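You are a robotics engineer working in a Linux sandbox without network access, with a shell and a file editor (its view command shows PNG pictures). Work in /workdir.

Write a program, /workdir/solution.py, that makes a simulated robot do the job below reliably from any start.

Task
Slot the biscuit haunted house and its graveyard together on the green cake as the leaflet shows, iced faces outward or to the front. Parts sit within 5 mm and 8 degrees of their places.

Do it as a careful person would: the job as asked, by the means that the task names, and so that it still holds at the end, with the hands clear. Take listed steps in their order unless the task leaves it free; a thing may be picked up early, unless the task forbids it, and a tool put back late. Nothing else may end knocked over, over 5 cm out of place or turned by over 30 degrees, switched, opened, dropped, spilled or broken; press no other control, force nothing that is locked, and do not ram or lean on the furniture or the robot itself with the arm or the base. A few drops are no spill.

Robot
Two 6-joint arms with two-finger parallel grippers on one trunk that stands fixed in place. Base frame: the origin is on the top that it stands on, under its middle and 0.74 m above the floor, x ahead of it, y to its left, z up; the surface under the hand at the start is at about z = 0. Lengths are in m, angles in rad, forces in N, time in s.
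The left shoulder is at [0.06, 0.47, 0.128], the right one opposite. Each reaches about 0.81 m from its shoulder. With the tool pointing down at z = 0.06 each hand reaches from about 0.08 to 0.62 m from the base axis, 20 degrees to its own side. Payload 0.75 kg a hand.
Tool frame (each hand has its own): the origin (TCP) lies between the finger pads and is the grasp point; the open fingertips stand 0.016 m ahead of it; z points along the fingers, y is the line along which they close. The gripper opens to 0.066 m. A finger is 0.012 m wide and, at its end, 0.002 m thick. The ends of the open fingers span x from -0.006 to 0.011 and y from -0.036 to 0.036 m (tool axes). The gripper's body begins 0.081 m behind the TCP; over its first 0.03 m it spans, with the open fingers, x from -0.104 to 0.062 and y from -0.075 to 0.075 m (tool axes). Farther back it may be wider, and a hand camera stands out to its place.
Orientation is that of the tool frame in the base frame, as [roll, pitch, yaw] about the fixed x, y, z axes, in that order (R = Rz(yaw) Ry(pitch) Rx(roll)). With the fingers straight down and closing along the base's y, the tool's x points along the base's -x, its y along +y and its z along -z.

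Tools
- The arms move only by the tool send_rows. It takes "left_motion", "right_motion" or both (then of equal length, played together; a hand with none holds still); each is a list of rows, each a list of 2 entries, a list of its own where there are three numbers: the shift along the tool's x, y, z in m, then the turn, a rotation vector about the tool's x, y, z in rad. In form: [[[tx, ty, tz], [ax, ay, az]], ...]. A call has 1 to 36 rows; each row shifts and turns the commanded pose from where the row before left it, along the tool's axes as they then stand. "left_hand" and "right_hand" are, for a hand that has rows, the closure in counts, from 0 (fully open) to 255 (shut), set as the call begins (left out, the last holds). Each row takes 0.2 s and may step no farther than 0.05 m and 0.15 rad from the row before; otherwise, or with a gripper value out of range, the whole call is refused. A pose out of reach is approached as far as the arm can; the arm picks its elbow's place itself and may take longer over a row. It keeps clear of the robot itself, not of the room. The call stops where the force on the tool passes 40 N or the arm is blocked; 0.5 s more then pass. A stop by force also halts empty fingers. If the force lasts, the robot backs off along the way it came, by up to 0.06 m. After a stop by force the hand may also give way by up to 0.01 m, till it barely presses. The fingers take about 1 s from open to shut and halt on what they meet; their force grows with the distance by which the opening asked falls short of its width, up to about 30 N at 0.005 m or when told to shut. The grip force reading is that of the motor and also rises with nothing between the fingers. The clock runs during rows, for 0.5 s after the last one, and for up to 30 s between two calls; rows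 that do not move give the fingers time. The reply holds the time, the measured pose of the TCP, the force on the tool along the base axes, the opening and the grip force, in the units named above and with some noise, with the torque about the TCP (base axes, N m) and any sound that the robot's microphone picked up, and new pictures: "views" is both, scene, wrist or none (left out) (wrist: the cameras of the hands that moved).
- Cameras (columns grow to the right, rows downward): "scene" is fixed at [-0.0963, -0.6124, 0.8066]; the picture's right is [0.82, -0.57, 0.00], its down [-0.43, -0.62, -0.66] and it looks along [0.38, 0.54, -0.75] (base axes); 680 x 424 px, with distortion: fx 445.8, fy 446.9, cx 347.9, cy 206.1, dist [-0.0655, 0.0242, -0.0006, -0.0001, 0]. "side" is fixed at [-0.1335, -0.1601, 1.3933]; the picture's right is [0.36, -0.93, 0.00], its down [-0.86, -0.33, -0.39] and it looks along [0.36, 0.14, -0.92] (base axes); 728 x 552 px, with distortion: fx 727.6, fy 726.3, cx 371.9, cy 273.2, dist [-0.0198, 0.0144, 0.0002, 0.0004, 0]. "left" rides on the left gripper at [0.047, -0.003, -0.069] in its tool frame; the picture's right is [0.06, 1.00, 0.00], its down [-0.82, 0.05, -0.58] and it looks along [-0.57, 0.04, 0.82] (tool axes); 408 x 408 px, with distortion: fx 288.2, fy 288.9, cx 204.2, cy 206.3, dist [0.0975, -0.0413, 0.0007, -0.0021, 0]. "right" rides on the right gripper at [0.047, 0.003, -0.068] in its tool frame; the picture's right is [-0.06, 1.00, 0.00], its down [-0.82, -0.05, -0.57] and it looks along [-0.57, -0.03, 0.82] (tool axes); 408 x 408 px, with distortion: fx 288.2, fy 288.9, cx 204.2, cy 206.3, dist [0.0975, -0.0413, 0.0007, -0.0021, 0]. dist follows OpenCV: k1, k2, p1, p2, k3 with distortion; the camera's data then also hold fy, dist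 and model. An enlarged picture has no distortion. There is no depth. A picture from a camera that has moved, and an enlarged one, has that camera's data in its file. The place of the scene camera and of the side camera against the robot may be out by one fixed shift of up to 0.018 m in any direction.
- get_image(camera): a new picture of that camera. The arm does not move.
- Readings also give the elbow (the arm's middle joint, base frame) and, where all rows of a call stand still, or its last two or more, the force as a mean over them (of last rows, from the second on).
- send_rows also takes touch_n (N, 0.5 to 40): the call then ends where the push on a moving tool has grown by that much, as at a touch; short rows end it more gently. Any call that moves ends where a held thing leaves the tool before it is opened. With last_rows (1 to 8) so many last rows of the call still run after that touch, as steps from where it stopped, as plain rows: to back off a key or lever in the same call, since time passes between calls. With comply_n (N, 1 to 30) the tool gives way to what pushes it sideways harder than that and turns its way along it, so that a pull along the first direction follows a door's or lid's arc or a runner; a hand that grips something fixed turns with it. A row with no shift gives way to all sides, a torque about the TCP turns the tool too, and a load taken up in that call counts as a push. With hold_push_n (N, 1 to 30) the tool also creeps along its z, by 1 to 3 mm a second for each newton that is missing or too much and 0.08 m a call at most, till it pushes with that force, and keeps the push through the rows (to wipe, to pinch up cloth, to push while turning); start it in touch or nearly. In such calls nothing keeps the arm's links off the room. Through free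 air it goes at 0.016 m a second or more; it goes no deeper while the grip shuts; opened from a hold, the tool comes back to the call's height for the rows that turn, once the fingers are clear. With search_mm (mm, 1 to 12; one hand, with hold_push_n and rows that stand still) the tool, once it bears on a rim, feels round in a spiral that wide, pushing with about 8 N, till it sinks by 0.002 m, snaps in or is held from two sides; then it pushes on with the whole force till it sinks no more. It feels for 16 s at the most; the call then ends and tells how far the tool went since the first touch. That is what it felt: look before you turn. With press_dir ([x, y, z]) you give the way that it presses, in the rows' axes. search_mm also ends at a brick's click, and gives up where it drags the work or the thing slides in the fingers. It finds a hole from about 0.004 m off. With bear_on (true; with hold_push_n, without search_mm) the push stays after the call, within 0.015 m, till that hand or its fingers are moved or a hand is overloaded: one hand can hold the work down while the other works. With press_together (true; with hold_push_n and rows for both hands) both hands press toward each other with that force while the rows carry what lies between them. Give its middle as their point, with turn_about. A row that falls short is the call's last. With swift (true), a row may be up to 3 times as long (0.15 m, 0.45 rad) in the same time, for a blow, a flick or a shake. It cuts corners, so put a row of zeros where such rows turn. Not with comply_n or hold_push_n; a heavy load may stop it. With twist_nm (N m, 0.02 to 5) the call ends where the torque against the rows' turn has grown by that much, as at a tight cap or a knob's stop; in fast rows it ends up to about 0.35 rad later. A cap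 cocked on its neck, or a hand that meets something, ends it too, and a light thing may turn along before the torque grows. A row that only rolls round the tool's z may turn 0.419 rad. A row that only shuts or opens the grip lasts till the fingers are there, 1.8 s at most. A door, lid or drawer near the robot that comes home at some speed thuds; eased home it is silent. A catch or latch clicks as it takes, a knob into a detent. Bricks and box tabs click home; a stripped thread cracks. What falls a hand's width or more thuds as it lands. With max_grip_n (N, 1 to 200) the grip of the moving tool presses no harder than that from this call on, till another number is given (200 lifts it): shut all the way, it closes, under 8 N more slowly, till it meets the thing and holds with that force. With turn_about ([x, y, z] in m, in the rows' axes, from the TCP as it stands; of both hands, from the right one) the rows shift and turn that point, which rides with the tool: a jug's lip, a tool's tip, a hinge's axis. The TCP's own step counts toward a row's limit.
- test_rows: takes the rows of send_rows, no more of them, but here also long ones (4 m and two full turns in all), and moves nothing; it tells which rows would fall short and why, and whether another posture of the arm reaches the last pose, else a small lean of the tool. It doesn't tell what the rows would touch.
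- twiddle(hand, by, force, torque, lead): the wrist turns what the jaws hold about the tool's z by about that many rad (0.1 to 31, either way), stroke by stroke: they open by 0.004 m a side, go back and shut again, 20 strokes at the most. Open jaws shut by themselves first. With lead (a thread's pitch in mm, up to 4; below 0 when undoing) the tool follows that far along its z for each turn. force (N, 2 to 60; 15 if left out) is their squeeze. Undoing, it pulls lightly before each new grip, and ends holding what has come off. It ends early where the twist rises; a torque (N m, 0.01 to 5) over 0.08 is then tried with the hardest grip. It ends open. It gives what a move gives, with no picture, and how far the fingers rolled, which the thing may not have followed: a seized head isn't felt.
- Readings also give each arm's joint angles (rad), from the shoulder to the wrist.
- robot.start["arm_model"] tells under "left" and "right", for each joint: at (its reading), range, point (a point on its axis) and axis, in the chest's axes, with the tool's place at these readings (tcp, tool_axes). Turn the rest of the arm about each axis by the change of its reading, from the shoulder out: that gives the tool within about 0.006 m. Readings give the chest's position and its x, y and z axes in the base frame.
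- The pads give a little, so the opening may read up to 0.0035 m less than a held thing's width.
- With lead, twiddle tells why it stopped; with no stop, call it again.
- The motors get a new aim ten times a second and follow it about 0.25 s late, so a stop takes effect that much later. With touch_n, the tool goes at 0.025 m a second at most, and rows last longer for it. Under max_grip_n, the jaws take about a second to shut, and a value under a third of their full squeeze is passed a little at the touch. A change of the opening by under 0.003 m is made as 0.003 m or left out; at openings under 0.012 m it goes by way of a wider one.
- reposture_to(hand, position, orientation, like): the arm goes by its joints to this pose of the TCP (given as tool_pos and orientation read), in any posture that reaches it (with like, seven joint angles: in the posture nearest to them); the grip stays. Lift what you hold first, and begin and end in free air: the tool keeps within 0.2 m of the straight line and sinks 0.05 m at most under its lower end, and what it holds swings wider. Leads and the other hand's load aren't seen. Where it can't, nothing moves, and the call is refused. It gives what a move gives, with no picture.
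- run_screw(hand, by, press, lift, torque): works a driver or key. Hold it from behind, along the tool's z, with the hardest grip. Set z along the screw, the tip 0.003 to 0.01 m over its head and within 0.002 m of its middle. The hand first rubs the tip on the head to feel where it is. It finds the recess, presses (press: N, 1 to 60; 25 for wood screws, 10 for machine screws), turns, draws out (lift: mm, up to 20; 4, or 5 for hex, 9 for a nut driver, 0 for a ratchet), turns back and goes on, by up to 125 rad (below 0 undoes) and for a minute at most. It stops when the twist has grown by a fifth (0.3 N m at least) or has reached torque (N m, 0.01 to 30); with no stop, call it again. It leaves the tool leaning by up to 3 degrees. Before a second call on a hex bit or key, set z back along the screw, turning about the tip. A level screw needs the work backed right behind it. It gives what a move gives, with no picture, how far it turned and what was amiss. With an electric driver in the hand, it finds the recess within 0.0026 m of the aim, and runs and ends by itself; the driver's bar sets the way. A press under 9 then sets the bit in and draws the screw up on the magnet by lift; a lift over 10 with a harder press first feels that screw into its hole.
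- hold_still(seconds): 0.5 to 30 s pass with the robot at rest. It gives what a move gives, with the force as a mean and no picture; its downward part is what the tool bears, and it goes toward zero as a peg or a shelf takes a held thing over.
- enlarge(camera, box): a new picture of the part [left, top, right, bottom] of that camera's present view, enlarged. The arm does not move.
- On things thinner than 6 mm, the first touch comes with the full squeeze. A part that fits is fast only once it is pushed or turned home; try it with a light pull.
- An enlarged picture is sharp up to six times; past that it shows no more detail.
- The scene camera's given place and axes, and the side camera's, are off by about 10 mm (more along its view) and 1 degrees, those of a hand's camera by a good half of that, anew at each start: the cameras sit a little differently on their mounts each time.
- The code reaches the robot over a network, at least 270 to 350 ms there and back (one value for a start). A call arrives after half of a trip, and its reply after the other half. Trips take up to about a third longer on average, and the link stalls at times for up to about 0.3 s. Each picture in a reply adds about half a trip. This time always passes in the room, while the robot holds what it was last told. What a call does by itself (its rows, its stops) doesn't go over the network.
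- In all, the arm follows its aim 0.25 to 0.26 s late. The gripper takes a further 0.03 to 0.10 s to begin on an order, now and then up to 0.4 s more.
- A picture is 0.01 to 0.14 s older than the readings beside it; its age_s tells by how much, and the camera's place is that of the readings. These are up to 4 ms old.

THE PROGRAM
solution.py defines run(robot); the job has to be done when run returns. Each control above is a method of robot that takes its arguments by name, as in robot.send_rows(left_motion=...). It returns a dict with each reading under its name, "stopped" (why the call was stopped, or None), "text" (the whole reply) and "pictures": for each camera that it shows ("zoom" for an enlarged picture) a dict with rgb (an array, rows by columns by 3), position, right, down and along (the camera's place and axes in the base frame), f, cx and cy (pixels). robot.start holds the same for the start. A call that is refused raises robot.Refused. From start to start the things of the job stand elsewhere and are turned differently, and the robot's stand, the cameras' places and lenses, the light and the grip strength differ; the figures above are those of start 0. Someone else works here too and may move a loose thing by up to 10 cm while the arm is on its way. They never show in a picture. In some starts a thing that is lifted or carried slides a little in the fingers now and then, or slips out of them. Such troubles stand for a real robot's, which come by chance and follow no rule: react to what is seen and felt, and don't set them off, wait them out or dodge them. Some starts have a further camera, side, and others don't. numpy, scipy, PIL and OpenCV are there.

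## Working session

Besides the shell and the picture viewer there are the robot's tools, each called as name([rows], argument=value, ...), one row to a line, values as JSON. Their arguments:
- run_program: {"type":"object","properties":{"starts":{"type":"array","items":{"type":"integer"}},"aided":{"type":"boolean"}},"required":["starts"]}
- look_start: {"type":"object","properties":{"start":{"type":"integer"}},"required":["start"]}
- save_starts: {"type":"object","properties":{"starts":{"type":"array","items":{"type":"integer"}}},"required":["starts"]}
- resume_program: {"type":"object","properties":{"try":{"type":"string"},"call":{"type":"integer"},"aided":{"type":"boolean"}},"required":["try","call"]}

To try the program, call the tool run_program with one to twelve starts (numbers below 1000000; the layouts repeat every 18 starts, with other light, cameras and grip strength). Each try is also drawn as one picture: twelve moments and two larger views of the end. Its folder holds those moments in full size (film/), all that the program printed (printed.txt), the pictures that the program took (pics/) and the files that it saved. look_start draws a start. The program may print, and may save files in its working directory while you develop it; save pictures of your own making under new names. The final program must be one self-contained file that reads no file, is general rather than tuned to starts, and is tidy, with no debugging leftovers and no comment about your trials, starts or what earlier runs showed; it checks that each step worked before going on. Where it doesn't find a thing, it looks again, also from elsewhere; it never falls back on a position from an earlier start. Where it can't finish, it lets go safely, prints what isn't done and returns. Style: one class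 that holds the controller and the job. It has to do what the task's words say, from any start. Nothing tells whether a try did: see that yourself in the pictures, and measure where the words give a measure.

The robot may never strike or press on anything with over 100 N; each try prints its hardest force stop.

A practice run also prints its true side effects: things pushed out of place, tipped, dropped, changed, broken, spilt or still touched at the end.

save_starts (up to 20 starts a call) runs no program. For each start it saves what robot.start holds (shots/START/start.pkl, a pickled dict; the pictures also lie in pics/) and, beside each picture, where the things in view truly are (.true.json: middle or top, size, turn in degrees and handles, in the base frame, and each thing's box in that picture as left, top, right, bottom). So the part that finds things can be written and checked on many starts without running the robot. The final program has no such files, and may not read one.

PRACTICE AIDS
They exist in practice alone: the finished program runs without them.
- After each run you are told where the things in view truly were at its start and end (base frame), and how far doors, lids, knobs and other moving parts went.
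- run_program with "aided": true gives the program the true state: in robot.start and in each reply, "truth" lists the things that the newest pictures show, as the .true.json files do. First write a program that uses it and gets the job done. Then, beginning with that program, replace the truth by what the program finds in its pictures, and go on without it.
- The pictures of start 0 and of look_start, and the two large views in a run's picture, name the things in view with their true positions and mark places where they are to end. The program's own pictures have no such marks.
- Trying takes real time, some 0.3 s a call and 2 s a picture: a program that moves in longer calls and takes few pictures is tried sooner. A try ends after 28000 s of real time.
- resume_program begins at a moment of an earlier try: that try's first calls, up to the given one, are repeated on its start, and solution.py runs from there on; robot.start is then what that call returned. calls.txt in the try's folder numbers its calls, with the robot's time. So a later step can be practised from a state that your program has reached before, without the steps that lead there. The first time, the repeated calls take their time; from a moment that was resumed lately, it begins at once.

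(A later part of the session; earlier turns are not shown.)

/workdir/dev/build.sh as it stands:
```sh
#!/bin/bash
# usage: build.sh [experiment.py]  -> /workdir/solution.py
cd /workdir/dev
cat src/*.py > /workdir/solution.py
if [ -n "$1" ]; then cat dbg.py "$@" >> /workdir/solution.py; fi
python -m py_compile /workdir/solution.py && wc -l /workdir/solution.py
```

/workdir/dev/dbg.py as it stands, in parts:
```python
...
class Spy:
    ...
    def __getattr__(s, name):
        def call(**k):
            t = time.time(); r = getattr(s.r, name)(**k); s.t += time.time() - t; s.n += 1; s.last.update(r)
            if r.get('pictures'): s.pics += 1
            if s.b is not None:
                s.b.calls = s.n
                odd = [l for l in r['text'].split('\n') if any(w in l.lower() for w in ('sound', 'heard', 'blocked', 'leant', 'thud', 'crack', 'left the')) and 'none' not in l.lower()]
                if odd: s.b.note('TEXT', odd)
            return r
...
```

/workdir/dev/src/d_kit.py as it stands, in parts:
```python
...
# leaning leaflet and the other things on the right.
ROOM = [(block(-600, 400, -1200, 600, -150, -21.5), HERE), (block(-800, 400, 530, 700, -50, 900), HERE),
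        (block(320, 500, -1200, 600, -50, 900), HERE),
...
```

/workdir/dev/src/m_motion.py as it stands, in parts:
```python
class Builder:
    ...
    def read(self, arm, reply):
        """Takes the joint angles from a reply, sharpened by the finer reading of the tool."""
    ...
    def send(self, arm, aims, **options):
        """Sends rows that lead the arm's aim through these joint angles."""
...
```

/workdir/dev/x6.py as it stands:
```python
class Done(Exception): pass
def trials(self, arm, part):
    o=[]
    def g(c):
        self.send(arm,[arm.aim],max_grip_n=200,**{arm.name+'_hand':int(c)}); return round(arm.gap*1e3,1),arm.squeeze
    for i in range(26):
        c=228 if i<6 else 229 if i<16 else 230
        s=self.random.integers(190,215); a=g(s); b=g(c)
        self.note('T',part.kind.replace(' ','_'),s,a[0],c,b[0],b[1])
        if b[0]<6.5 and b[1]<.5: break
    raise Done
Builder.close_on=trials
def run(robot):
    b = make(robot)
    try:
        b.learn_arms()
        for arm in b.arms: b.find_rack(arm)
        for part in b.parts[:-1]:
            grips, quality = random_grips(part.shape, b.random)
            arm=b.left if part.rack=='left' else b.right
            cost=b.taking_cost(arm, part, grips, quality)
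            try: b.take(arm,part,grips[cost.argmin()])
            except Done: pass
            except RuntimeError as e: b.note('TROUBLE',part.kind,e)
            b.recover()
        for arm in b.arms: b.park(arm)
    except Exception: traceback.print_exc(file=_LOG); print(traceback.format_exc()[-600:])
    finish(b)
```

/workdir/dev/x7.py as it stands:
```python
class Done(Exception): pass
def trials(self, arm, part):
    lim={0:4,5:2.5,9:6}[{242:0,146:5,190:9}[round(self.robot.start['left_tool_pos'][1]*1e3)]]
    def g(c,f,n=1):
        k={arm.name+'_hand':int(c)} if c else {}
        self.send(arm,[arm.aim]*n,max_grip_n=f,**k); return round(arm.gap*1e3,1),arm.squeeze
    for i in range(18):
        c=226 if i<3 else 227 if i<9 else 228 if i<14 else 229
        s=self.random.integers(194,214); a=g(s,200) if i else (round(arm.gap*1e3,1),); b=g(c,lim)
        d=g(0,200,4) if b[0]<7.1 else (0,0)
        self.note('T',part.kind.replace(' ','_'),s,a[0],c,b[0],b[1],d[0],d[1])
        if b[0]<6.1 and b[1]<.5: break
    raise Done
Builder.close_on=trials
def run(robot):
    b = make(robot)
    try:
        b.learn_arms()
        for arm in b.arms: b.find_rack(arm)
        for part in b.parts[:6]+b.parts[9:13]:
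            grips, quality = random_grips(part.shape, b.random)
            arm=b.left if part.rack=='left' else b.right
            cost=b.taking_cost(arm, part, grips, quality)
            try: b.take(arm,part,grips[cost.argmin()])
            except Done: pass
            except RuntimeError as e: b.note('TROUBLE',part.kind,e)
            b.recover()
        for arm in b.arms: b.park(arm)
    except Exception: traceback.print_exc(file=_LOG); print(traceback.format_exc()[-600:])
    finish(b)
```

```bash
cd /workdir/runs; for r in 035_start0 035_start5 035_start9; do echo "== $r"; grep -E "TROUBLE|TEXT|stop" $r/log.txt | cut -c1-200; awk '$2=="T"{ if($3!=p||$6<c){printf "\n%s:", $3}; p=$3; c=$6; if($7<7.1) printf " %d:%s>%s/%s>%s/%s",$6-220,$5,$7,$8,$9,$10; else printf " %s",$7}' $r/log.txt; echo; done
```

```text
== 035_start0
290 TEXT ['the left upper arm leant on something, up to 26 N']
291 TEXT ['the left upper arm leant on something, up to 18 N']
340 TEXT ['the left upper arm leant on something, up to 21 N']
341 TEXT ['the left upper arm leant on something, up to 18 N']
342 TEXT ['the left upper arm leant on something, up to 11 N']
344 TEXT ['the left upper arm leant on something, up to 9 N']
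345 TEXT ['the left upper arm leant on something, up to 9 N']
346 TEXT ['the left upper arm leant on something, up to 9 N']
347 TEXT ['the left upper arm leant on something, up to 7 N']
348 TEXT ['the left upper arm leant on something, up to 7 N']
349 TEXT ['the left upper arm leant on something, up to 7 N']
350 TEXT ['the left upper arm leant on something, up to 7 N']
351 TEXT ['the left upper arm leant on something, up to 8 N']
352 TEXT ['the left upper arm leant on something, up to 7 N']
353 TEXT ['the left upper arm leant on something, up to 8 N']
354 TEXT ['the left upper arm leant on something, up to 7 N']
355 TEXT ['the left upper arm leant on something, up to 8 N']
356 TEXT ['the left upper arm leant on something, up to 9 N']
357 TEXT ['the left upper arm leant on something, up to 9 N']
358 TEXT ['the left upper arm leant on something, up to 9 N']
359 TEXT ['the left upper arm leant on something, up to 9 N']
360 TEXT ['the left upper arm leant on something, up to 9 N']
361 TEXT ['the left upper arm leant on something, up to 9 N']
362 TEXT ['the left upper arm leant on something, up to 9 N']
363 TEXT ['the left upper arm leant on something, up to 9 N']
364 TEXT ['the left upper arm leant on something, up to 9 N']
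365 TEXT ['the left upper arm leant on something, up to 9 N']
366 TEXT ['the left upper arm leant on something, up to 9 N']
367 TEXT ['the left upper arm leant on something, up to 9 N']
368 TEXT ['the left upper arm leant on something, up to 8 N']
369 TEXT ['the left upper arm leant on something, up to 10 N']
370 TEXT ['the left upper arm leant on something, up to 9 N']
371 TEXT ['the left upper arm leant on something, up to 9 N']
372 TEXT ['the left upper arm leant on something, up to 8 N']
373 TEXT ['the left upper arm leant on something, up to 8 N']
374 TEXT ['the left upper arm leant on something, up to 9 N']
375 TEXT ['the left upper arm leant on something, up to 9 N']
376 TEXT ['the left upper arm leant on something, up to 8 N']
377 TEXT ['the left upper arm leant on something, up to 9 N']
378 TEXT ['the left upper arm leant on something, up to 9 N']
379 TEXT ['the left upper arm leant on something, up to 8 N']
380 TEXT ['the left upper arm leant on something, up to 8 N']
381 TEXT ['the left upper arm leant on something, up to 8 N']
382 TEXT ['the left upper arm leant on something, up to 8 N']
383 TEXT ['the left upper arm leant on something, up to 9 N']
384 TEXT ['the left upper arm leant on something, up to 10 N']
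385 TEXT ['the left upper arm leant on something, up to 11 N']
387 TEXT ['the left upper arm leant on something, up to 9 N']
388 TEXT ['the left upper arm leant on something, up to 9 N']
389 TEXT ['the left upper arm leant on something, up to 8 N']
390 TEXT ['the left upper arm leant on something, up to 9 N']
391 TEXT ['the left upper arm leant on something, up to 9 N']
392 TEXT ['the left upper arm leant on something, up to 8 N']
393 TEXT ['the left upper arm leant on something, up to 9 N']
394 TEXT ['the left upper arm leant on something, up to 9 N']
395 TEXT ['the left upper arm leant on something, up to 8 N']
396 TEXT ['the left upper arm leant on something, up to 8 N']
397 TEXT ['the left upper arm leant on something, up to 8 N']
398 TEXT ['the left upper arm leant on something, up to 9 N']
399 TEXT ['the left upper arm leant on something, up to 9 N']
400 TEXT ['the left upper arm leant on something, up to 8 N']
401 TEXT ['the left upper arm leant on something, up to 8 N']
402 TEXT ['the left upper arm leant on something, up to 8 N']
403 TEXT ['the left upper arm leant on something, up to 8 N']
404 TEXT ['the left upper arm leant on something, up to 9 N']
405 TEXT ['the left upper arm leant on something, up to 9 N']
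406 TEXT ['the left upper arm leant on something, up to 8 N']
407 TEXT ['the left upper arm leant on something, up to 8 N']
408 TEXT ['the left upper arm leant on something, up to 8 N']
409 TEXT ['the left upper arm leant on something, up to 9 N']
410 TEXT ['the left upper arm leant on something, up to 8 N']
411 TEXT ['the left upper arm leant on something, up to 9 N']
412 TEXT ['the left upper arm leant on something, up to 8 N']
413 TEXT ['the left upper arm leant on something, up to 9 N']
414 TEXT ['the left upper arm leant on something, up to 8 N']
415 TEXT ['the left upper arm leant on something, up to 8 N']
416 TEXT ['the left upper arm leant on something, up to 8 N']
417 TEXT ['the left upper arm leant on something, up to 8 N']
418 TEXT ['the left upper arm leant on something, up to 8 N']
419 TEXT ['the left upper arm leant on something, up to 8 N']
420 TEXT ['the left upper arm leant on something, up to 8 N']
421 TEXT ['the left upper arm leant on something, up to 8 N']
422 TEXT ['the left upper arm leant on something, up to 9 N']
423 TEXT ['the left upper arm leant on something, up to 9 N']
424 TEXT ['the left upper arm leant on something, up to 8 N']
425 TEXT ['the left upper arm leant on something, up to 8 N']
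426 TEXT ['the left upper arm leant on something, up to 9 N']
427 TEXT ['the left upper arm leant on something, up to 8 N']
428 TEXT ['the left upper arm leant on something, up to 8 N']
429 TEXT ['the left upper arm leant on something, up to 8 N']
430 TEXT ['the left upper arm leant on something, up to 8 N']
431 TEXT ['the left upper arm leant on something, up to 8 N']
432 TEXT ['the left upper arm leant on something, up to 8 N']
433 TEXT ['the left upper arm leant on something, up to 8 N']
434 TEXT ['the left upper arm leant on something, up to 9 N']
435 TEXT ['the left upper arm leant on something, up to 9 N']
436 TEXT ['the left upper arm leant on something, up to 9 N']
438 TEXT ['the left upper arm leant on something, up to 9 N']
439 TEXT ['the left upper arm leant on something, up to 9 N']
440 TEXT ['the left upper arm leant on something, up to 9 N']
441 TEXT ['the left upper arm leant on something, up to 9 N']
442 TEXT ['the left upper arm leant on something, up to 8 N']
443 TEXT ['the left upper arm leant on something, up to 8 N']
444 TEXT ['the left upper arm leant on something, up to 8 N']
445 TEXT ['the left upper arm leant on something, up to 8 N']
446 TEXT ['the left upper arm leant on something, up to 8 N']
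447 TEXT ['the left upper arm leant on something, up to 8 N']
448 TEXT ['the left upper arm leant on something, up to 8 N']
449 TEXT ['the left upper arm leant on something, up to 9 N']
450 TEXT ['the left upper arm leant on something, up to 8 N']
451 TEXT ['the left upper arm leant on something, up to 9 N']
452 TEXT ['the left upper arm leant on something, up to 8 N']
453 TEXT ['the left upper arm leant on something, up to 9 N']
454 TEXT ['the left upper arm leant on something, up to 8 N']
455 TEXT ['the left upper arm leant on something, up to 8 N']
456 TEXT ['the left upper arm leant on something, up to 8 N']
457 TEXT ['the left upper arm leant on something, up to 8 N']
458 TEXT ['the left upper arm leant on something, up to 8 N']
459 TEXT ['the left upper arm leant on something, up to 8 N']
460 TEXT ['the left upper arm leant on something, up to 8 N']
461 TEXT ['the left upper arm leant on something, up to 8 N']
462 TEXT ['the left upper arm leant on something, up to 8 N']
463 TEXT ['the left upper arm leant on something, up to 9 N']
464 TEXT ['the left upper arm leant on something, up to 9 N']
465 TEXT ['the left upper arm leant on something, up to 8 N']
466 TEXT ['the left upper arm leant on something, up to 8 N']
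467 TEXT ['the left upper arm leant on something, up to 8 N']
468 TEXT ['the left upper arm leant on something, up to 8 N']
469 TEXT ['the left upper arm leant on something, up to 8 N']
470 TEXT ['the left upper arm leant on something, up to 8 N']
471 TEXT ['the left upper arm leant on something, up to 8 N']
472 TEXT ['the left upper arm leant on something, up to 8 N']
473 TEXT ['the left upper arm leant on something, up to 8 N']
474 TEXT ['the left upper arm leant on something, up to 9 N']
475 TEXT ['the left upper arm leant on something, up to 9 N']
476 TEXT ['the left upper arm leant on something, up to 8 N']
477 TEXT ['the left upper arm leant on something, up to 8 N']
478 TEXT ['the left upper arm leant on something, up to 8 N']
479 TEXT ['the left upper arm leant on something, up to 9 N']
480 TEXT ['the left upper arm leant on something, up to 8 N']
481 TEXT ['the left upper arm leant on something, up to 8 N']
482 TEXT ['the left upper arm leant on something, up to 9 N']
483 TEXT ['the left upper arm leant on something, up to 8 N']
484 TEXT ['the left upper arm leant on something, up to 9 N']
485 TEXT ['the left upper arm leant on something, up to 9 N']
486 TEXT ['the left upper arm leant on something, up to 10 N']
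488 TEXT ['the left upper arm leant on something, up to 9 N']
489 TEXT ['the left upper arm leant on something, up to 9 N']
490 TEXT ['the left upper arm leant on something, up to 9 N']
491 TEXT ['the left upper arm leant on something, up to 9 N']
492 TEXT ['the left upper arm leant on something, up to 9 N']
493 TEXT ['the left upper arm leant on something, up to 9 N']
494 TEXT ['the left upper arm leant on something, up to 9 N']
495 TEXT ['the left upper arm leant on something, up to 9 N']
496 TEXT ['the left upper arm leant on something, up to 9 N']
497 TEXT ['the left upper arm leant on something, up to 9 N']
498 TEXT ['the left upper arm leant on something, up to 9 N']
499 TEXT ['the left upper arm leant on something, up to 9 N']
500 TEXT ['the left upper arm leant on something, up to 8 N']
501 TEXT ['the left upper arm leant on something, up to 9 N']
502 TEXT ['the left upper arm leant on something, up to 8 N']
503 TEXT ['the left upper arm leant on something, up to 8 N']
504 TEXT ['the left upper arm leant on something, up to 8 N']
505 TEXT ['the left upper arm leant on something, up to 8 N']
506 TEXT ['the left upper arm leant on something, up to 9 N']
507 TEXT ['the left upper arm leant on something, up to 9 N']
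508 TEXT ['the left upper arm leant on something, up to 9 N']
509 TEXT ['the left upper arm leant on something, up to 9 N']
510 TEXT ['the left upper arm leant on something, up to 8 N']
511 TEXT ['the left upper arm leant on something, up to 9 N']
512 TEXT ['the left upper arm leant on something, up to 8 N']
513 TEXT ['the left upper arm leant on something, up to 8 N']
514 TEXT ['the left upper arm leant on something, up to 8 N']
515 TEXT ['the left upper arm leant on something, up to 8 N']
516 TEXT ['the left upper arm leant on something, up to 9 N']
517 TEXT ['the left upper arm leant on something, up to 9 N']
518 TEXT ['the left upper arm leant on something, up to 9 N']
519 TEXT ['the left upper arm leant on something, up to 8 N']
520 TEXT ['the left upper arm leant on something, up to 9 N']
521 TEXT ['the left upper arm leant on something, up to 8 N']
522 TEXT ['the left upper arm leant on something, up to 9 N']
523 TEXT ['the left upper arm leant on something, up to 9 N']
524 TEXT ['the left upper arm leant on something, up to 9 N']
525 TEXT ['the left upper arm leant on something, up to 9 N']
526 TEXT ['the left upper arm leant on something, up to 8 N']
527 TEXT ['the left upper arm leant on something, up to 9 N']
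528 TEXT ['the left upper arm leant on something, up to 9 N']
529 TEXT ['the left upper arm leant on something, up to 8 N']
530 TEXT ['the left upper arm leant on something, up to 9 N']
531 TEXT ['the left upper arm leant on something, up to 9 N']
532 TEXT ['the left upper arm leant on something, up to 10 N']
533 TEXT ['the left upper arm leant on something, up to 8 N']

house_front: 7.8 7.4 7.4 7.8 7.8 7.4 9.0 7.4 7:14.4>6.2/3.4>7.4/0.0 7.8 7.4 8:15.2>7.0/0.0>7.0/0.0 7.8 8:13.7>6.6/0.1>6.6/0.1 9:12.5>7.0/0.1>7.0/0.0 9:14.0>7.0/0.2>7.0/0.0 7.8 7.8
split_tree: 7.4 8.6 8.2 7:11.3>6.6/0.0>6.6/0.8 7.8 7:10.5>6.2/0.0>6.6/0.9 7.4 7:11.3>7.0/0.7>7.0/0.9 7.8 8:12.9>7.0/0.0>7.0/0.1 8.2 8:11.3>6.6/0.7>6.6/0.6 7.4 8:14.4>5.9/2.7>7.8/0.0 7.4 9:12.5>7.0/0.0>7.0/0.1 9:14.8>6.2/1.0>6.2/1.3 9:14.0>7.0/0.0>7.0/0.2
pointed_tree: 7.8 7.4 6:11.7>7.0/0.1>7.0/0.0 8.6 9.0 8.2 7.4 9.0 7:10.9>6.2/1.4>6.2/1.8 8.6 8:11.7>7.0/0.0>7.0/0.1 7.8 7.4 8:12.5>6.6/0.4>6.6/0.4 9:14.8>6.2/1.8>6.2/2.6 9:11.3>6.6/0.7>6.6/0.5 9:12.5>6.2/1.2>6.2/0.8 9:14.4>5.9/3.0>7.4/0.1
side_wall: 9.4 6:15.2>6.6/0.6>6.6/0.8 8.2 8.2 7.8 7:10.9>6.2/1.6>6.2/2.1 8.6 7:11.3>7.0/0.4>7.0/0.6 7.8 7.8 7.8 7.4 7.8 7.8 9:14.8>6.2/2.2>6.2/1.9 8.6 9:12.5>6.2/2.1>6.2/1.8 9:15.2>6.6/1.2>6.6/1.2
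side_wall: 6:21.5>7.0/0.6>7.0/0.2 6:11.3>6.6/1.4>6.6/0.7 7.8 7.8 7:12.9>7.0/0.1>7.0/0.2 7:13.3>7.0/0.0>7.0/0.1 7:14.0>6.6/0.8>6.6/1.1 7.4 7:15.2>7.0/0.1>7.0/0.0 7.4 8.6 7.8 8:14.0>6.2/1.0>6.2/0.7 8.6 9:12.5>7.0/0.1>7.0/0.0 8.2 8.2 9:12.5>6.6/0.0>6.6/0.0
gravestone: 6:21.5>7.0/0.2>7.0/0.6 7.4 6:11.7>7.0/0.1>7.0/0.0 8.2 8.6 7:14.4>5.9/2.3>8.2/0.1 7:14.8>6.2/1.4>6.2/1.0 7:11.3>7.0/0.3>7.0/0.2 7:14.8>6.2/1.1>6.2/1.3 8:11.3>7.0/1.1>7.0/0.7 7.8 7.8 7.8 7.4 9:14.4>5.9/2.5>7.0/0.1 8.2 7.4 9:15.2>7.0/0.1>7.0/0.2
plain_gable: 8.6 9.0 8.2 8.6 7:11.3>7.0/0.1>7.0/0.0 8.2 8.2 7:15.2>6.6/1.0>6.6/0.6 7.4 8:12.5>6.6/0.0>6.6/0.1 8:12.9>7.0/0.1>7.0/0.1 8.2 8:12.5>6.6/0.1>6.6/0.0 8:13.7>6.6/0.0>6.6/0.1 9:14.8>5.9/0.4>5.9/1.1
roof: 8.2 8.2 7.8 7:13.7>7.0/0.2>7.0/0.1 7:10.9>6.6/1.1>6.6/0.7 7:11.7>7.0/0.1>7.0/0.1 8.2 7.4 8.2 8:14.8>6.2/0.5>6.2/1.0 7.4 7.8 7.4 8:15.6>7.0/0.1>7.0/0.0 9:15.2>6.6/0.6>6.6/0.2 9:11.7>7.0/0.0>7.0/0.1 7.4 9:12.5>6.6/0.0>6.6/0.1
roof: 7.4 6:12.5>6.2/2.4>6.6/0.8 7.4 7:11.3>7.0/0.5>7.0/0.4 7:10.9>6.6/1.2>6.6/1.1 9.0 7:16.8>6.2/1.0>6.2/1.9 7.8 7.8 8:10.9>6.2/1.3>6.2/1.9 7.8 8:13.7>7.0/0.1>7.0/0.1 8:15.2>6.6/0.2>6.6/0.4 8:11.3>7.0/0.0>7.0/0.1 7.4 7.4 9:12.5>5.9/0.7>5.9/1.4 9:10.9>5.9/1.0>5.9/1.6
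bat: 8.2 7.8 7.4 7.8 7:14.8>6.6/3.6>6.6/3.2 7.8 7:10.9>6.6/3.2>6.6/3.1 7.8 7.8 7.8 8:10.5>6.6/3.8>6.6/3.7 7.4 8:15.6>7.0/0.1>7.0/0.1 8.2 8.2 7.4 9:15.6>7.0/0.1>7.0/0.0 7.8
== 035_start5

house_front: 7.6 7.6 6:15.5>6.8/0.6>6.8/0.5 7:15.1>6.5/1.5>6.5/1.5 7.2 7:11.2>6.8/1.1>6.8/1.0 7.6 7.2 7:15.1>6.8/0.2>6.8/1.0 7.9 8:15.1>6.8/1.6>6.8/1.8 7.6 7.6 7.9 7.6 7.2 9:11.2>6.5/0.6>6.5/1.3 9:12.6>6.8/0.1>6.8/0.0
split_tree: 8.3 8.3 6:11.5>6.8/0.2>6.8/0.5 7.9 7.9 7:11.2>6.8/1.8>6.8/0.9 7.2 7.2 7.9 8.3 8.6 8:16.2>6.8/1.3>6.8/1.7 7.6 7.2 7.6 7.2 9:15.1>6.8/1.1>6.8/1.0 9:14.8>6.5/1.4>6.5/1.4
pointed_tree: 7.2 8.3 8.3 7:15.5>6.8/0.2>6.8/0.4 7.9 7.9 7.9 7.9 7:10.8>6.5/1.1>6.5/1.3 8:12.2>5.0/7.6>6.8/0.4 8:10.8>6.1/1.5>6.1/0.7 7.9 7.6 7.6 9:14.8>6.1/1.5>6.1/1.3 9:11.2>6.5/0.4>6.5/0.1 9:12.6>6.8/0.0>6.8/0.0 7.6
side_wall: 9.0 7.9 7.9 8.3 7.9 7:11.2>6.5/1.1>6.5/1.4 7.2 7:11.2>6.5/0.5>6.5/0.4 7.6 7.2 8.3 8:15.1>6.5/0.2>6.5/0.6 8:14.8>6.1/1.1>6.5/0.8 7.9 7.9 7.6 7.2 9:15.1>6.8/0.4>6.8/0.0
side_wall: 7.6 7.2 8.3 7:15.1>6.8/0.3>6.8/0.6 7.9 7.9 7.6 7.6 7:15.5>6.8/0.6>6.8/0.5 7.6 7.2 8.6 7.2 8:16.2>6.5/2.0>6.5/1.9 9:12.2>6.8/0.1>6.8/0.2 7.9 7.9 7.9
gravestone: 7.9 7.9 7.9 7:15.1>6.8/1.2>6.8/0.6 7.6 7:14.4>6.1/2.6>7.9/0.2 7:15.1>6.8/0.9>6.5/0.9 7:12.6>6.8/0.8>6.8/1.5 7.6 8:14.4>6.1/1.8>6.8/1.2 7.2 8:11.2>6.8/0.7>6.8/0.4 7.9 8:10.8>6.5/1.7>6.5/1.2 9:12.2>6.8/0.1>6.8/0.1 9:10.8>6.5/0.8>6.5/0.8 9:15.1>6.8/0.2>6.8/0.5 7.6
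plain_gable: 7.2 8.3 6:15.1>6.8/0.8>6.8/0.5 7.9 7:15.1>6.5/1.7>6.5/1.3 7:14.4>6.1/2.4>6.8/0.1 7.6 7.2 8.3 8:14.0>6.1/3.1>7.9/0.1 8:11.2>6.8/1.9>6.8/1.6 7.6 8:10.8>6.5/2.0>6.5/2.4 8:15.1>6.8/1.0>6.8/0.3 9:14.8>6.5/1.5>6.5/2.0 9:11.5>6.8/0.1>6.8/0.3 9:14.0>6.1/3.6>7.6/0.1 9:11.5>6.8/0.6>6.8/0.2
roof: 7.9 7.9 6:14.8>6.5/0.6>6.5/1.4 7:14.4>6.1/2.5>6.8/0.6 7:13.7>5.8/5.2>7.9/0.0 7.9 7:10.8>6.5/1.8>6.5/2.3 7.2 9.0 8:14.0>5.8/3.5>7.6/0.1 8:12.6>6.8/0.8>6.8/0.7 8:14.8>6.5/1.8>6.5/1.9 7.2 8:14.0>6.1/3.8>7.9/0.0 9:14.8>6.5/1.1>6.5/1.2 9:12.6>6.5/0.8>6.5/1.3 7.2 8.3
roof: 9.0 7.6 7.9 7:13.0>6.1/2.9>7.9/0.0 7.9 7:11.2>6.5/0.4>6.5/0.9 7.2 8.3 8.6 8:11.2>6.8/0.5>6.8/0.8 8:13.0>6.8/0.2>6.8/0.5 8:10.8>6.5/1.6>6.5/1.1 8:13.7>6.5/2.6>6.1/2.1 8:14.0>6.8/0.9>6.8/0.0 7.9 9:15.8>5.8/3.6>6.8/0.3 8.3 9:12.2>6.5/1.6>6.5/1.3
bat: 8.6 7.6 7.2 7:13.3>6.1/2.8>8.3/0.1 7:13.3>6.1/2.4>6.8/1.0 7:14.8>6.5/1.6>7.2/0.8 8.3 7:14.0>6.1/3.8>7.9/0.1 7.9 8:14.0>6.1/3.4>7.9/0.1 8:14.0>6.8/1.4>6.8/1.2 8:11.2>6.8/2.0>6.8/1.9 7.9 8:14.0>6.1/3.9>7.9/0.1 9:13.0>5.8/4.4>5.8/4.2 7.6 9:14.8>6.5/2.2>6.5/1.9 7.2
== 035_start9

house_front: 8.1 6:11.0>6.6/0.9>6.6/0.8 12.3 7.9 8.1 7:11.0>6.6/0.7>6.6/0.7 8.1 7:11.2>6.6/0.6>6.6/0.9 7.9 7.9 8:15.0>6.6/2.4>6.4/2.2 7.9 7.9 7.9 7.9 9:14.1>5.7/5.5>7.5/0.0 9:11.4>7.0/0.3>7.0/0.2 8.1
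split_tree: 7.7 7.7 8.4 7:11.2>6.8/0.6>6.8/1.1 7.9 7:11.0>6.6/2.3>6.8/3.1 7.7 7.3 8.4 8.8 8:12.8>7.0/0.0>7.0/0.1 8:11.0>6.6/1.9>6.6/2.5 7.3 8:15.2>6.6/1.0>6.6/0.7 9:15.6>6.4/0.5>6.6/0.7 9:12.5>6.6/0.1>6.6/0.2 9:14.5>7.0/0.0>7.0/0.1 9:14.1>7.0/0.1>7.0/0.0
pointed_tree: 7.9 7.9 7.7 7.7 8.4 7.7 7:13.9>6.2/1.8>6.2/1.8 8.6 7:11.4>7.0/0.5>7.0/0.2 7.9 8:11.0>6.4/1.0>6.4/1.5 7.7 7.3 8.6 9:14.5>5.9/2.6>5.9/2.2 9:11.0>6.4/1.1>6.4/1.1 7.3 9:14.3>5.7/3.8>7.5/0.1
side_wall: 9.0 7.9 9.5 8.8 7:13.9>6.2/1.8>6.2/1.2 7:11.2>6.6/1.0>6.6/0.4 12.8 7:11.0>6.6/0.9>6.6/1.1 7:12.5>6.2/1.4>6.2/2.2 8.4 7.3 8.8 7.7 7.7 9:14.5>5.9/1.8>6.2/2.3 8.1 8.1 9:15.2>6.6/0.9>6.6/0.4
side_wall: 9.5 7.9 7.9 7.7 7.7 7:13.6>6.2/2.2>6.2/2.1 7:14.1>6.6/0.6>6.6/1.2 7.3 7:15.2>6.6/0.9>6.6/0.2 8:14.5>5.9/2.4>5.9/2.6 8.1 8.1 8.4 8.8 7.5 9:11.4>7.0/0.1>7.0/0.0 7.9 8.1
gravestone: 7.7 7.3 8.6 7:14.5>5.9/2.0>8.1/0.1 8.1 7.7 9.2 8.8 7.5 8:15.4>7.0/0.3>7.0/0.5 8:11.0>6.4/1.7>6.4/0.8 8:11.4>6.8/0.6>7.0/0.6 7.9 8:11.0>6.4/1.5>6.4/1.5 8.6 9:11.0>6.6/1.2>6.6/0.8 9.0 8.6
plain_gable: 7.7 7.3 12.8 8.8 7.7 7:14.7>6.4/2.4>6.4/1.8 7:11.4>6.8/0.2>6.8/0.3 7.9 7.7 8:14.7>6.4/2.1>6.4/2.1 8:11.2>6.8/0.9>6.8/0.5 7.7 8:10.8>6.4/2.6>6.4/2.3 8:15.4>6.8/0.6>6.8/0.7 7.7 7.3 9:14.3>5.9/4.2>6.4/2.3 9:11.4>6.8/0.7>6.8/0.0
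roof: 6:22.0>6.2/6.1>8.6/0.4 9.0 6:15.2>7.0/1.8>7.0/1.8 7:15.2>7.0/2.1>7.0/2.4 7:14.1>7.0/1.8>7.0/2.5 7:14.1>6.2/6.7>7.0/1.5 7:11.0>6.8/2.7>6.8/2.4 7:15.0>6.8/2.9>6.8/3.0 7.7 8:13.9>6.6/3.2>6.6/2.7 8:12.8>5.7/7.5>7.7/0.2 9.5 7.5 8.1 9:15.2>6.8/1.6>6.8/1.9 7.7 7.7 9:15.6>6.2/0.1>6.2/0.1
roof: 7.5 6:11.4>7.0/0.4>7.0/0.6 7.9 8.1 8.1 7:11.0>6.6/1.1>6.6/0.9 7.3 8.4 7:15.4>6.8/0.6>6.8/0.2 8:10.8>6.4/2.1>6.2/2.1 8.6 8:10.6>6.6/0.8>6.6/1.4 8.4 7.7 7.5 9:15.4>6.8/0.2>6.8/0.9 7.5 7.5
bat: 8.8 7.7 7.7 8.4 8.8 7:14.7>6.4/2.3>6.6/3.5 7:15.6>6.8/0.0>6.8/0.0 7:13.9>7.0/0.0>7.0/0.0 8.4 7.7 8:13.9>6.8/0.0>6.8/0.1 7.7 7.3 8:14.3>6.6/0.1>6.6/0.8 9:12.8>6.4/0.1>6.6/1.3 9:12.5>6.6/0.0>6.6/0.3 7.5 9:12.3>6.6/2.9>6.6/3.0
```

```bash
cd /workdir/runs; python - <<'EOF'
import collections
for r in ('035_start9','035_start0','035_start5'):
    rows=[l.split() for l in open(r+'/log.txt') if ' T ' in l]
    d=collections.defaultdict(list)
    for x in rows:
        if x[2]!='bat': d[float(x[4])].append((int(x[5])-220,x[6]+(f'/{x[7]}' if float(x[7])>.45 else '')))
    print(r)
    for k,v in sorted(d.items()):
        if k<20: print(k,' '.join(f'{c}:'+','.join(b for a,b in v if a==c) for c in sorted({a for a,b in v})))
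EOF
```

```text
035_start9
10.6 8:6.6/0.8
10.8 6:8.4 8:6.4/2.6,6.4/2.1
11.0 6:6.6/0.9 7:6.6/0.7,6.6/2.3,6.6/0.9,6.8/2.7,6.6/1.1 8:6.6/1.9,6.4/1.0,6.4/1.7,6.4/1.5 9:6.4/1.1,6.6/1.2
11.2 7:6.6/0.6,6.8/0.6,6.6/1.0 8:6.8/0.9
11.4 6:7.0 7:7.0/0.5,6.8 8:6.8/0.6 9:7.0,7.0,6.8/0.7
11.7 6:7.3 7:7.3,7.3,7.5,7.3 8:7.3 9:7.3,7.5
11.9 6:7.9,7.7 7:7.7,7.9 8:7.7 9:7.7/0.5
12.1 6:7.9,7.9 7:8.1,8.4,8.1 8:7.9,8.4,8.1 9:7.9,8.1,8.1,8.6
12.3 7:8.8,8.8,8.8 8:8.6,7.3 9:7.3,8.6,7.5
12.5 7:6.2/1.4 9:6.6
12.8 6:7.7,9.0/1.2 7:7.7 8:7.0,7.7,5.7/7.5 9:7.5
13.0 6:7.9 7:7.9,7.7,8.1 8:7.9,7.9,7.9 9:7.9,7.7
13.2 6:8.6 7:8.6,8.1,8.4 8:8.1,8.4,8.6 9:8.1,8.1
13.4 7:8.1 8:8.8
13.6 7:8.4,6.2/2.2 8:8.4
13.9 6:9.5 7:6.2/1.8,6.2/1.8 8:6.6/3.2
14.1 7:6.6/0.6,7.0/1.8,6.2/6.7 9:5.7/5.5,7.0
14.3 7:7.7,7.7 8:7.7,8.1,7.7 9:5.7/3.8,5.9/4.2
14.5 7:7.9,5.9/2.0 8:5.9/2.4 9:7.0,5.9/2.6,5.9/1.8
14.7 6:7.3 7:7.9,6.4/2.4 8:7.7,6.4/2.1 9:7.7
15.0 7:7.7,6.8/2.9 8:6.6/2.4
15.2 6:7.0/1.8 7:6.6/0.9,7.0/2.1 8:6.6/1.0,8.8 9:6.6/0.9,6.8/1.6
15.4 6:12.8 7:6.8/0.6 8:7.9,8.8,7.0,6.8/0.6 9:9.0,6.8
15.6 6:12.3 7:12.8,9.2/0.5 8:9.5,7.5/0.6 9:6.4/0.5,6.2
15.8 7:7.7,7.7,7.7/0.5 8:7.3 9:7.5
16.1 6:7.9 8:7.9
035_start0
10.5 6:8.2 7:6.2
10.9 7:6.2/1.4,6.2/1.6,6.6/1.1,6.6/1.2 8:6.2/1.3 9:5.9/1.0
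11.3 6:6.6/1.4 7:6.6,7.0/0.7,7.0,7.0,7.0,7.0/0.5 8:6.6/0.7,7.0/1.1,7.0 9:6.6/0.7
11.7 6:7.4,7.4,7.0,7.0,7.4 7:7.8,7.4,7.4,7.4,7.4,7.0 8:7.4,7.0,7.4 9:7.0
12.1 6:8.2 7:7.8,8.2,7.8,8.2 8:8.2,7.8,8.2 9:7.8,8.2
12.5 6:9.0,6.2/2.4 7:8.2,9.0 8:7.8,8.6,6.6,8.6,6.6,6.6 9:7.0,7.0,6.2/1.2,6.2/2.1,7.0,6.6,6.6,5.9/0.7
12.9 6:7.8 7:7.8,7.0,7.8 8:7.8,7.0,7.8,7.8,7.8,7.8,7.0 9:7.8
13.3 6:8.6 7:9.0,9.0,9.0,7.0,8.6,8.6,8.2 9:8.6,8.2,8.2
13.7 6:8.2,8.2 7:8.2,7.4,7.0 8:6.6,7.8,6.6,7.8,7.4,7.0 9:7.4
14.0 6:7.4,7.8 7:7.4,6.6/0.8,8.2,7.4 8:7.8,7.4,6.2/1.0,7.4 9:7.0,7.0,7.4,7.4,7.4
14.4 7:7.8,6.2/3.4,7.8,5.9/2.3,7.8 8:5.9/2.7,7.8,7.8 9:5.9/3.0,5.9/2.5
14.8 7:6.2/1.4,6.2/1.1 8:6.2/0.5 9:6.2/1.0,6.2/1.8,6.2/2.2,5.9
15.2 6:6.6/0.6 7:7.0,6.6/1.0 8:7.0,6.6 9:6.6/1.2,7.0,6.6/0.6
15.6 6:7.4 8:7.4,7.4,7.4,7.0 9:7.4
16.0 7:7.8,8.2 8:7.8
16.4 7:8.6,8.6 8:8.6
16.8 7:6.2/1.0
035_start5
10.8 7:6.5/1.1,6.5/1.8 8:6.1/1.5,6.5/1.7,6.5/2.0,6.5/1.6 9:6.5/0.8
11.2 7:6.8/1.1,6.8/1.8,7.2/0.7,6.5/1.1,6.5/0.5,6.5 8:6.8/0.7,6.8/1.9,6.8/0.5 9:6.5/0.6,6.5
11.5 6:7.6,6.8,7.2 7:7.2,7.2,7.2,7.6,7.6,7.6,7.2,7.2 8:7.6,7.2,7.2 9:7.2,7.6,6.8,6.8/0.6,7.2
11.9 6:7.6 7:7.9,7.9,7.6 8:7.6 9:7.6,7.9,7.9,7.9
12.2 6:8.3,8.3,8.3 7:7.9,8.3 8:8.6,5.0/7.6,7.2 9:7.2,6.8,6.8,6.5/1.6
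12.6 6:7.9 7:7.6,6.8/0.8 8:7.6,6.8/0.8 9:6.8,6.8,6.5/0.8
13.0 6:7.9,7.9 7:7.6,7.9,7.9,7.9,7.9,8.3,6.1/2.9,7.9,8.3 8:7.9,8.3,8.3,6.8 9:7.6,7.9
13.3 6:8.3,8.3 8:7.6,7.9,8.6
13.7 7:7.6,5.8/5.2,7.9 8:7.9,7.2,6.5/2.6 9:7.2
14.0 6:7.9,7.9 7:7.9,7.9,7.9,7.9 8:7.9,7.6,6.1/3.1,5.8/3.5,6.1/3.8,6.8/0.9 9:7.6,6.1/3.6
14.4 7:6.1/2.6,6.1/2.4,6.1/2.5 8:6.1/1.8
14.8 6:6.5/0.6 8:6.1/1.1,6.5/1.8 9:6.5/1.4,6.1/1.5,7.9,6.5/1.5,6.5/1.1
15.1 6:6.8/0.8 7:6.5/1.5,6.8,6.8,6.8/1.2,6.8/0.9,6.5/1.7,8.6 8:6.8/1.6,6.5,6.8/1.0 9:7.6,6.8/1.1,6.8,6.8,8.3
15.5 6:6.8/0.6 7:6.8,7.2,6.8/0.6,7.2 8:7.2/0.9,7.2
15.8 6:7.9 8:7.6,7.6,7.9 9:5.8/3.6
16.2 7:9.0 8:6.8/1.3,6.5/2.0 9:8.3
```

```bash
cd /workdir/runs; grep -v -E " T |TEXT" 035_start0/log.txt | awk '$1>=280 && $1<=345' | cut -c1-170; grep -v -E " T |TEXT" 034_start0/log.txt | grep -E "travel left" | sed -n 11,30p | cut -c1-120; grep errors 035_start0/log.txt | cut -c1-220; ls 035_start0/film
```

```text
286 travel left 2 [-0.56 -0.49  2.52  0.25  1.27 -2.21] [214.02 433.89  97.97]
289 rack left 0.78 74 [ -5.72  -4.18   0.     0.     0.   -15.5 ]
289 fit gravestone [np.float64(0.78)] 44 [ 0.    0.01  0.12 -0.07  0.12 -0.  ]
290 settled left 1 [-0.06  0.   -1.18  2.44  2.58 -2.74]
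294 settled left 3 [ 0.17 -0.62 -0.15  7.57 -2.14  0.87]
341 travel right 2 [-0.07  0.15  1.77  0.79  1.33 -1.88] [ 444.85 -360.38  168.91]
343 rack right 0.94 228 [-0.09  0.15  0.    0.    0.   -1.01]
343 fit plain gable [np.float64(0.99)] 59 [-0.08 -0.04  1.08 -0.3   0.72  0.06]
344 settled right 1 [ 0.68 -0.97  0.06 -3.41  5.81 -2.93]
44 travel left 2 [-0.55  0.26  1.45  0.34  1.64 -2.11] [427.9  322.86 181.61]
85 travel left 4 [ 0.16 -0.14  2.08 -0.41  1.26  1.86] [353.78 442.49 137.51]
130 travel left 3 [-0.78  0.23  1.66  0.3   1.57 -2.38] [351.27 266.2  134.42]
188 travel left 3 [-0.31 -0.37  2.29  0.06  1.22 -1.89] [279.43 416.17 126.26]
246 travel left 2 [-0.66 -0.22  2.15 -0.1   1.14  0.96] [275.11 283.54 126.76]
287 travel left 3 [-0.54 -0.5   2.52  0.22  1.25  0.97] [214.98 430.39  96.55]
313 travel left 3 [-0.23 -0.6   2.57 -0.26  1.12  1.46] [210.77 389.75  99.08]
371 travel left 2 [-0.91 -0.27  2.32  0.1   1.24 -2.5 ] [209.11 317.33  98.87]
431 travel left 3 [-1.11  0.    2.02  0.11  1.39  0.44] [205.21 234.01 106.77]
713 travel left 2 [-0.42 -0.32  1.82  0.07  1.38 -0.43] [350. 360. 260.]
19 errors [-0.    4.52 -7.15 38.3  25.97 -8.31  0.65  2.97 -4.55 -5.63 -0.49 -0.46  0.   -0.   -0.42] [382.91  49.3   21.92] 0.336 [0.94 1.14 0.97 1.38 1.31 0.81 0.79]
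37 errors [-5.19 -0.96  0.87 -5.99 35.29  7.9   0.72  0.84 -0.72  0.15 -2.28 -1.58  0.19  1.24  0.56] [377.37  44.06  21.56] -0.308 [0.92 1.09 0.97 1.41 1.34 0.83 0.76 0.51 0.74 0.83 0.72 1.02 0.6  0.86]
00_0s.png
01_45s.png
02_79s.png
03_126s.png
04_184s.png
05_230s.png
06_319s.png
07_400s.png
08_551s.png
09_759s.png
10_843s.png
11_968s.png
```

```bash
cd /workdir/dev; sed -i 's/block(-800, 400, 530, 700, -50, 900)/block(-800, 400, 520, 700, -50, 900)/' src/d_kit.py
python - <<'EOF'
s=open('dbg.py').read()
s=s.replace("if odd: s.b.note('TEXT', odd)","key = [''.join(c for c in l if not c.isdigit()) for l in odd]\n                if odd and key != s.__dict__.get('key'): s.b.note('TEXT', odd)\n                s.key = key")
open('dbg.py','w').write(s)
s=open('x6.py').read()
a=s.index('def trials'); b=s.index('Builder.close_on')
s=s[:a]+'''def trials(self, arm, part):
    def g(mm,f=200,n=1):
        k={arm.name+'_hand':int(round(255*(1-mm/66)))} if mm else {}
        self.send(arm,[arm.aim]*n,max_grip_n=f,**k); return round(arm.gap*1e3,1),arm.squeeze
    n=0; g(8.2)
    for i in range(24):
        top=11.0 if n<3 else 10.7 if n<7 else 10.4
        a=g(top-.3+self.random.uniform(-.2,.2))
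        if top-.65<a[0]<=top:
            b=g(a[0]-4.2,4); d=g(0,200,2); n+=1
            self.note('T',part.kind.replace(' ','_'),i,a[0],n,b[0],b[1],d[0],d[1])
            if n==10 or (b[0]<6.1 and b[1]<.5): break
        else: g(7.8)
    raise Done
'''+s[b:]
s=s.replace("b.parts[:-1]","b.parts[:6]+b.parts[9:13]")
open('x7.py','w').write(s)
EOF
./build.sh x7.py
```

```text
1585 /workdir/solution.py
```

run_program(starts=[1,6,12])

```text
start 1: the program ran to its end; ended at 994 s after 634 calls; force stops 0; side effects: none; picture: runs/036_start1/film.png
truly, at the start (base frame, m): gingerbread house front middle [0.426, 0.37, 0.078], turned -98.0 degrees; gingerbread side wall middle [0.287, 0.453, 0.047], turned -98.0 degrees; gingerbread side wall middle [0.269, 0.331, 0.047], turned -98.0 degrees; split tree biscuit middle [0.361, 0.44, 0.057], turned -98.0 degrees; pointed tree biscuit middle [0.344, 0.322, 0.055], turned -98.0 degrees; ghost biscuit middle [0.196, 0.311, 0.041], turned -98.0 degrees; gravestone biscuit middle [0.223, 0.497, 0.035], turned -98.0 degrees; gravestone biscuit middle [0.214, 0.436, 0.035], turned -98.0 degrees; gravestone biscuit middle [0.205, 0.374, 0.035], turned -98.0 degrees; plain gingerbread gable middle [0.515, -0.307, 0.078], turned -91.0 degrees; bat biscuit middle [0.35, -0.305, 0.041], turned -91.0 degrees; roof biscuit middle [0.405, -0.306, 0.053], turned -91.0 degrees; roof biscuit middle [0.46, -0.306, 0.053], turned -91.0 degrees; sugar pumpkin middle [0.179, -0.164, 0.023], turned -27.0 degrees; fence biscuit middle [0.295, -0.22, 0.032], turned -91.0 degrees; fence biscuit middle [0.295, -0.313, 0.032], turned -91.0 degrees
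truly, at the end (base frame, m): gingerbread house front middle [0.426, 0.37, 0.078], turned -98.0 degrees; gingerbread side wall middle [0.286, 0.453, 0.047], turned -99.0 degrees; gingerbread side wall middle [0.268, 0.331, 0.047], turned -99.0 degrees; split tree biscuit middle [0.36, 0.441, 0.057], turned -99.0 degrees; pointed tree biscuit middle [0.352, 0.32, 0.054], turned -98.0 degrees; ghost biscuit middle [0.195, 0.311, 0.041], turned -98.0 degrees; gravestone biscuit middle [0.222, 0.497, 0.035], turned -99.0 degrees; gravestone biscuit middle [0.213, 0.436, 0.035], turned -98.0 degrees; gravestone biscuit middle [0.204, 0.374, 0.035], turned -98.0 degrees; plain gingerbread gable middle [0.515, -0.307, 0.078], turned -91.0 degrees; bat biscuit middle [0.349, -0.305, 0.041], turned -91.0 degrees; roof biscuit middle [0.405, -0.306, 0.053], turned -91.0 degrees; roof biscuit middle [0.46, -0.306, 0.053], turned -91.0 degrees; sugar pumpkin middle [0.179, -0.164, 0.023], turned -27.0 degrees; fence biscuit middle [0.295, -0.22, 0.032], turned -91.0 degrees; fence biscuit middle [0.294, -0.313, 0.032], turned -91.0 degrees
calls 634 pics 26 robot s 802 all s 816 cpu 15

start 6: the program ran to its end; ended at 1034 s after 639 calls; force stops 0; side effects: none; picture: runs/036_start6/film.png
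truly, at the start (base frame, m): gingerbread house front middle [0.426, 0.371, 0.078], turned -89.0 degrees; gingerbread side wall middle [0.275, 0.431, 0.047], turned -89.0 degrees; gingerbread side wall middle [0.277, 0.307, 0.047], turned -89.0 degrees; split tree biscuit middle [0.35, 0.43, 0.057], turned -89.0 degrees; pointed tree biscuit middle [0.352, 0.31, 0.055], turned -89.0 degrees; ghost biscuit middle [0.207, 0.277, 0.041], turned -89.0 degrees; gravestone biscuit middle [0.205, 0.465, 0.035], turned -89.0 degrees; gravestone biscuit middle [0.206, 0.403, 0.035], turned -89.0 degrees; gravestone biscuit middle [0.206, 0.341, 0.035], turned -89.0 degrees; plain gingerbread gable middle [0.45, -0.27, 0.078], turned -90.0 degrees; bat biscuit middle [0.285, -0.27, 0.041], turned -90.0 degrees; roof biscuit middle [0.34, -0.27, 0.053], turned -90.0 degrees; roof biscuit middle [0.395, -0.27, 0.053], turned -90.0 degrees; sugar pumpkin middle [0.252, -0.434, 0.023], turned 173.0 degrees; fence biscuit middle [0.23, -0.185, 0.032], turned -90.0 degrees; fence biscuit middle [0.23, -0.278, 0.032], turned -90.0 degrees
truly, at the end (base frame, m): gingerbread house front middle [0.425, 0.371, 0.078], turned -90.0 degrees; gingerbread side wall middle [0.275, 0.432, 0.047], turned -89.0 degrees; gingerbread side wall middle [0.276, 0.307, 0.047], turned -89.0 degrees; split tree biscuit middle [0.35, 0.43, 0.057], turned -89.0 degrees; pointed tree biscuit middle [0.352, 0.31, 0.055], turned -89.0 degrees; ghost biscuit middle [0.207, 0.277, 0.041], turned -89.0 degrees; gravestone biscuit middle [0.204, 0.465, 0.035], turned -89.0 degrees; gravestone biscuit middle [0.205, 0.403, 0.035], turned -89.0 degrees; gravestone biscuit middle [0.206, 0.341, 0.035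], turned -89.0 degrees; plain gingerbread gable middle [0.45, -0.27, 0.078], turned -89.0 degrees; bat biscuit middle [0.285, -0.27, 0.041], turned -90.0 degrees; roof biscuit middle [0.34, -0.27, 0.053], turned -90.0 degrees; roof biscuit middle [0.395, -0.27, 0.053], turned -90.0 degrees; sugar pumpkin middle [0.252, -0.434, 0.023], turned 173.0 degrees; fence biscuit middle [0.23, -0.185, 0.032], turned -90.0 degrees; fence biscuit middle [0.23, -0.278, 0.032], turned -90.0 degrees
calls 639 pics 26 robot s 848 all s 862 cpu 15

start 12: the program ran to its end; ended at 1148 s after 664 calls; force stops 0; side effects: none; picture: runs/036_start12/film.png
truly, at the start (base frame, m): gingerbread house front middle [0.411, 0.385, 0.078], turned -96.0 degrees; gingerbread side wall middle [0.269, 0.463, 0.047], turned -96.0 degrees; gingerbread side wall middle [0.255, 0.34, 0.047], turned -96.0 degrees; split tree biscuit middle [0.344, 0.453, 0.057], turned -96.0 degrees; pointed tree biscuit middle [0.33, 0.334, 0.055], turned -96.0 degrees; ghost biscuit middle [0.182, 0.318, 0.041], turned -96.0 degrees; gravestone biscuit middle [0.204, 0.505, 0.035], turned -96.0 degrees; gravestone biscuit middle [0.197, 0.444, 0.035], turned -96.0 degrees; gravestone biscuit middle [0.19, 0.382, 0.035], turned -96.0 degrees; plain gingerbread gable middle [0.431, -0.3, 0.078], turned -82.0 degrees; bat biscuit middle [0.268, -0.324, 0.041], turned -82.0 degrees; roof biscuit middle [0.322, -0.316, 0.053], turned -82.0 degrees; roof biscuit middle [0.376, -0.308, 0.053], turned -82.0 degrees; sugar pumpkin middle [0.05, -0.143, 0.023], turned 106.0 degrees; fence biscuit middle [0.201, -0.248, 0.032], turned -82.0 degrees; fence biscuit middle [0.214, -0.34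, 0.032], turned -82.0 degrees
truly, at the end (base frame, m): gingerbread house front middle [0.412, 0.385, 0.078], turned -96.0 degrees; gingerbread side wall middle [0.269, 0.463, 0.047], turned -96.0 degrees; gingerbread side wall middle [0.255, 0.34, 0.047], turned -96.0 degrees; split tree biscuit middle [0.343, 0.453, 0.057], turned -96.0 degrees; pointed tree biscuit middle [0.33, 0.334, 0.055], turned -97.0 degrees; ghost biscuit middle [0.182, 0.318, 0.041], turned -96.0 degrees; gravestone biscuit middle [0.204, 0.505, 0.035], turned -96.0 degrees; gravestone biscuit middle [0.197, 0.444, 0.035], turned -96.0 degrees; gravestone biscuit middle [0.19, 0.382, 0.035], turned -96.0 degrees; plain gingerbread gable middle [0.431, -0.301, 0.078], turned -82.0 degrees; bat biscuit middle [0.268, -0.324, 0.041], turned -82.0 degrees; roof biscuit middle [0.322, -0.317, 0.053], turned -82.0 degrees; roof biscuit middle [0.376, -0.308, 0.053], turned -82.0 degrees; sugar pumpkin middle [0.05, -0.143, 0.023], turned 106.0 degrees; fence biscuit middle [0.201, -0.248, 0.032], turned -82.0 degrees; fence biscuit middle [0.214, -0.34, 0.032], turned -82.0 degrees
calls 664 pics 26 robot s 955 all s 969 cpu 15
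```

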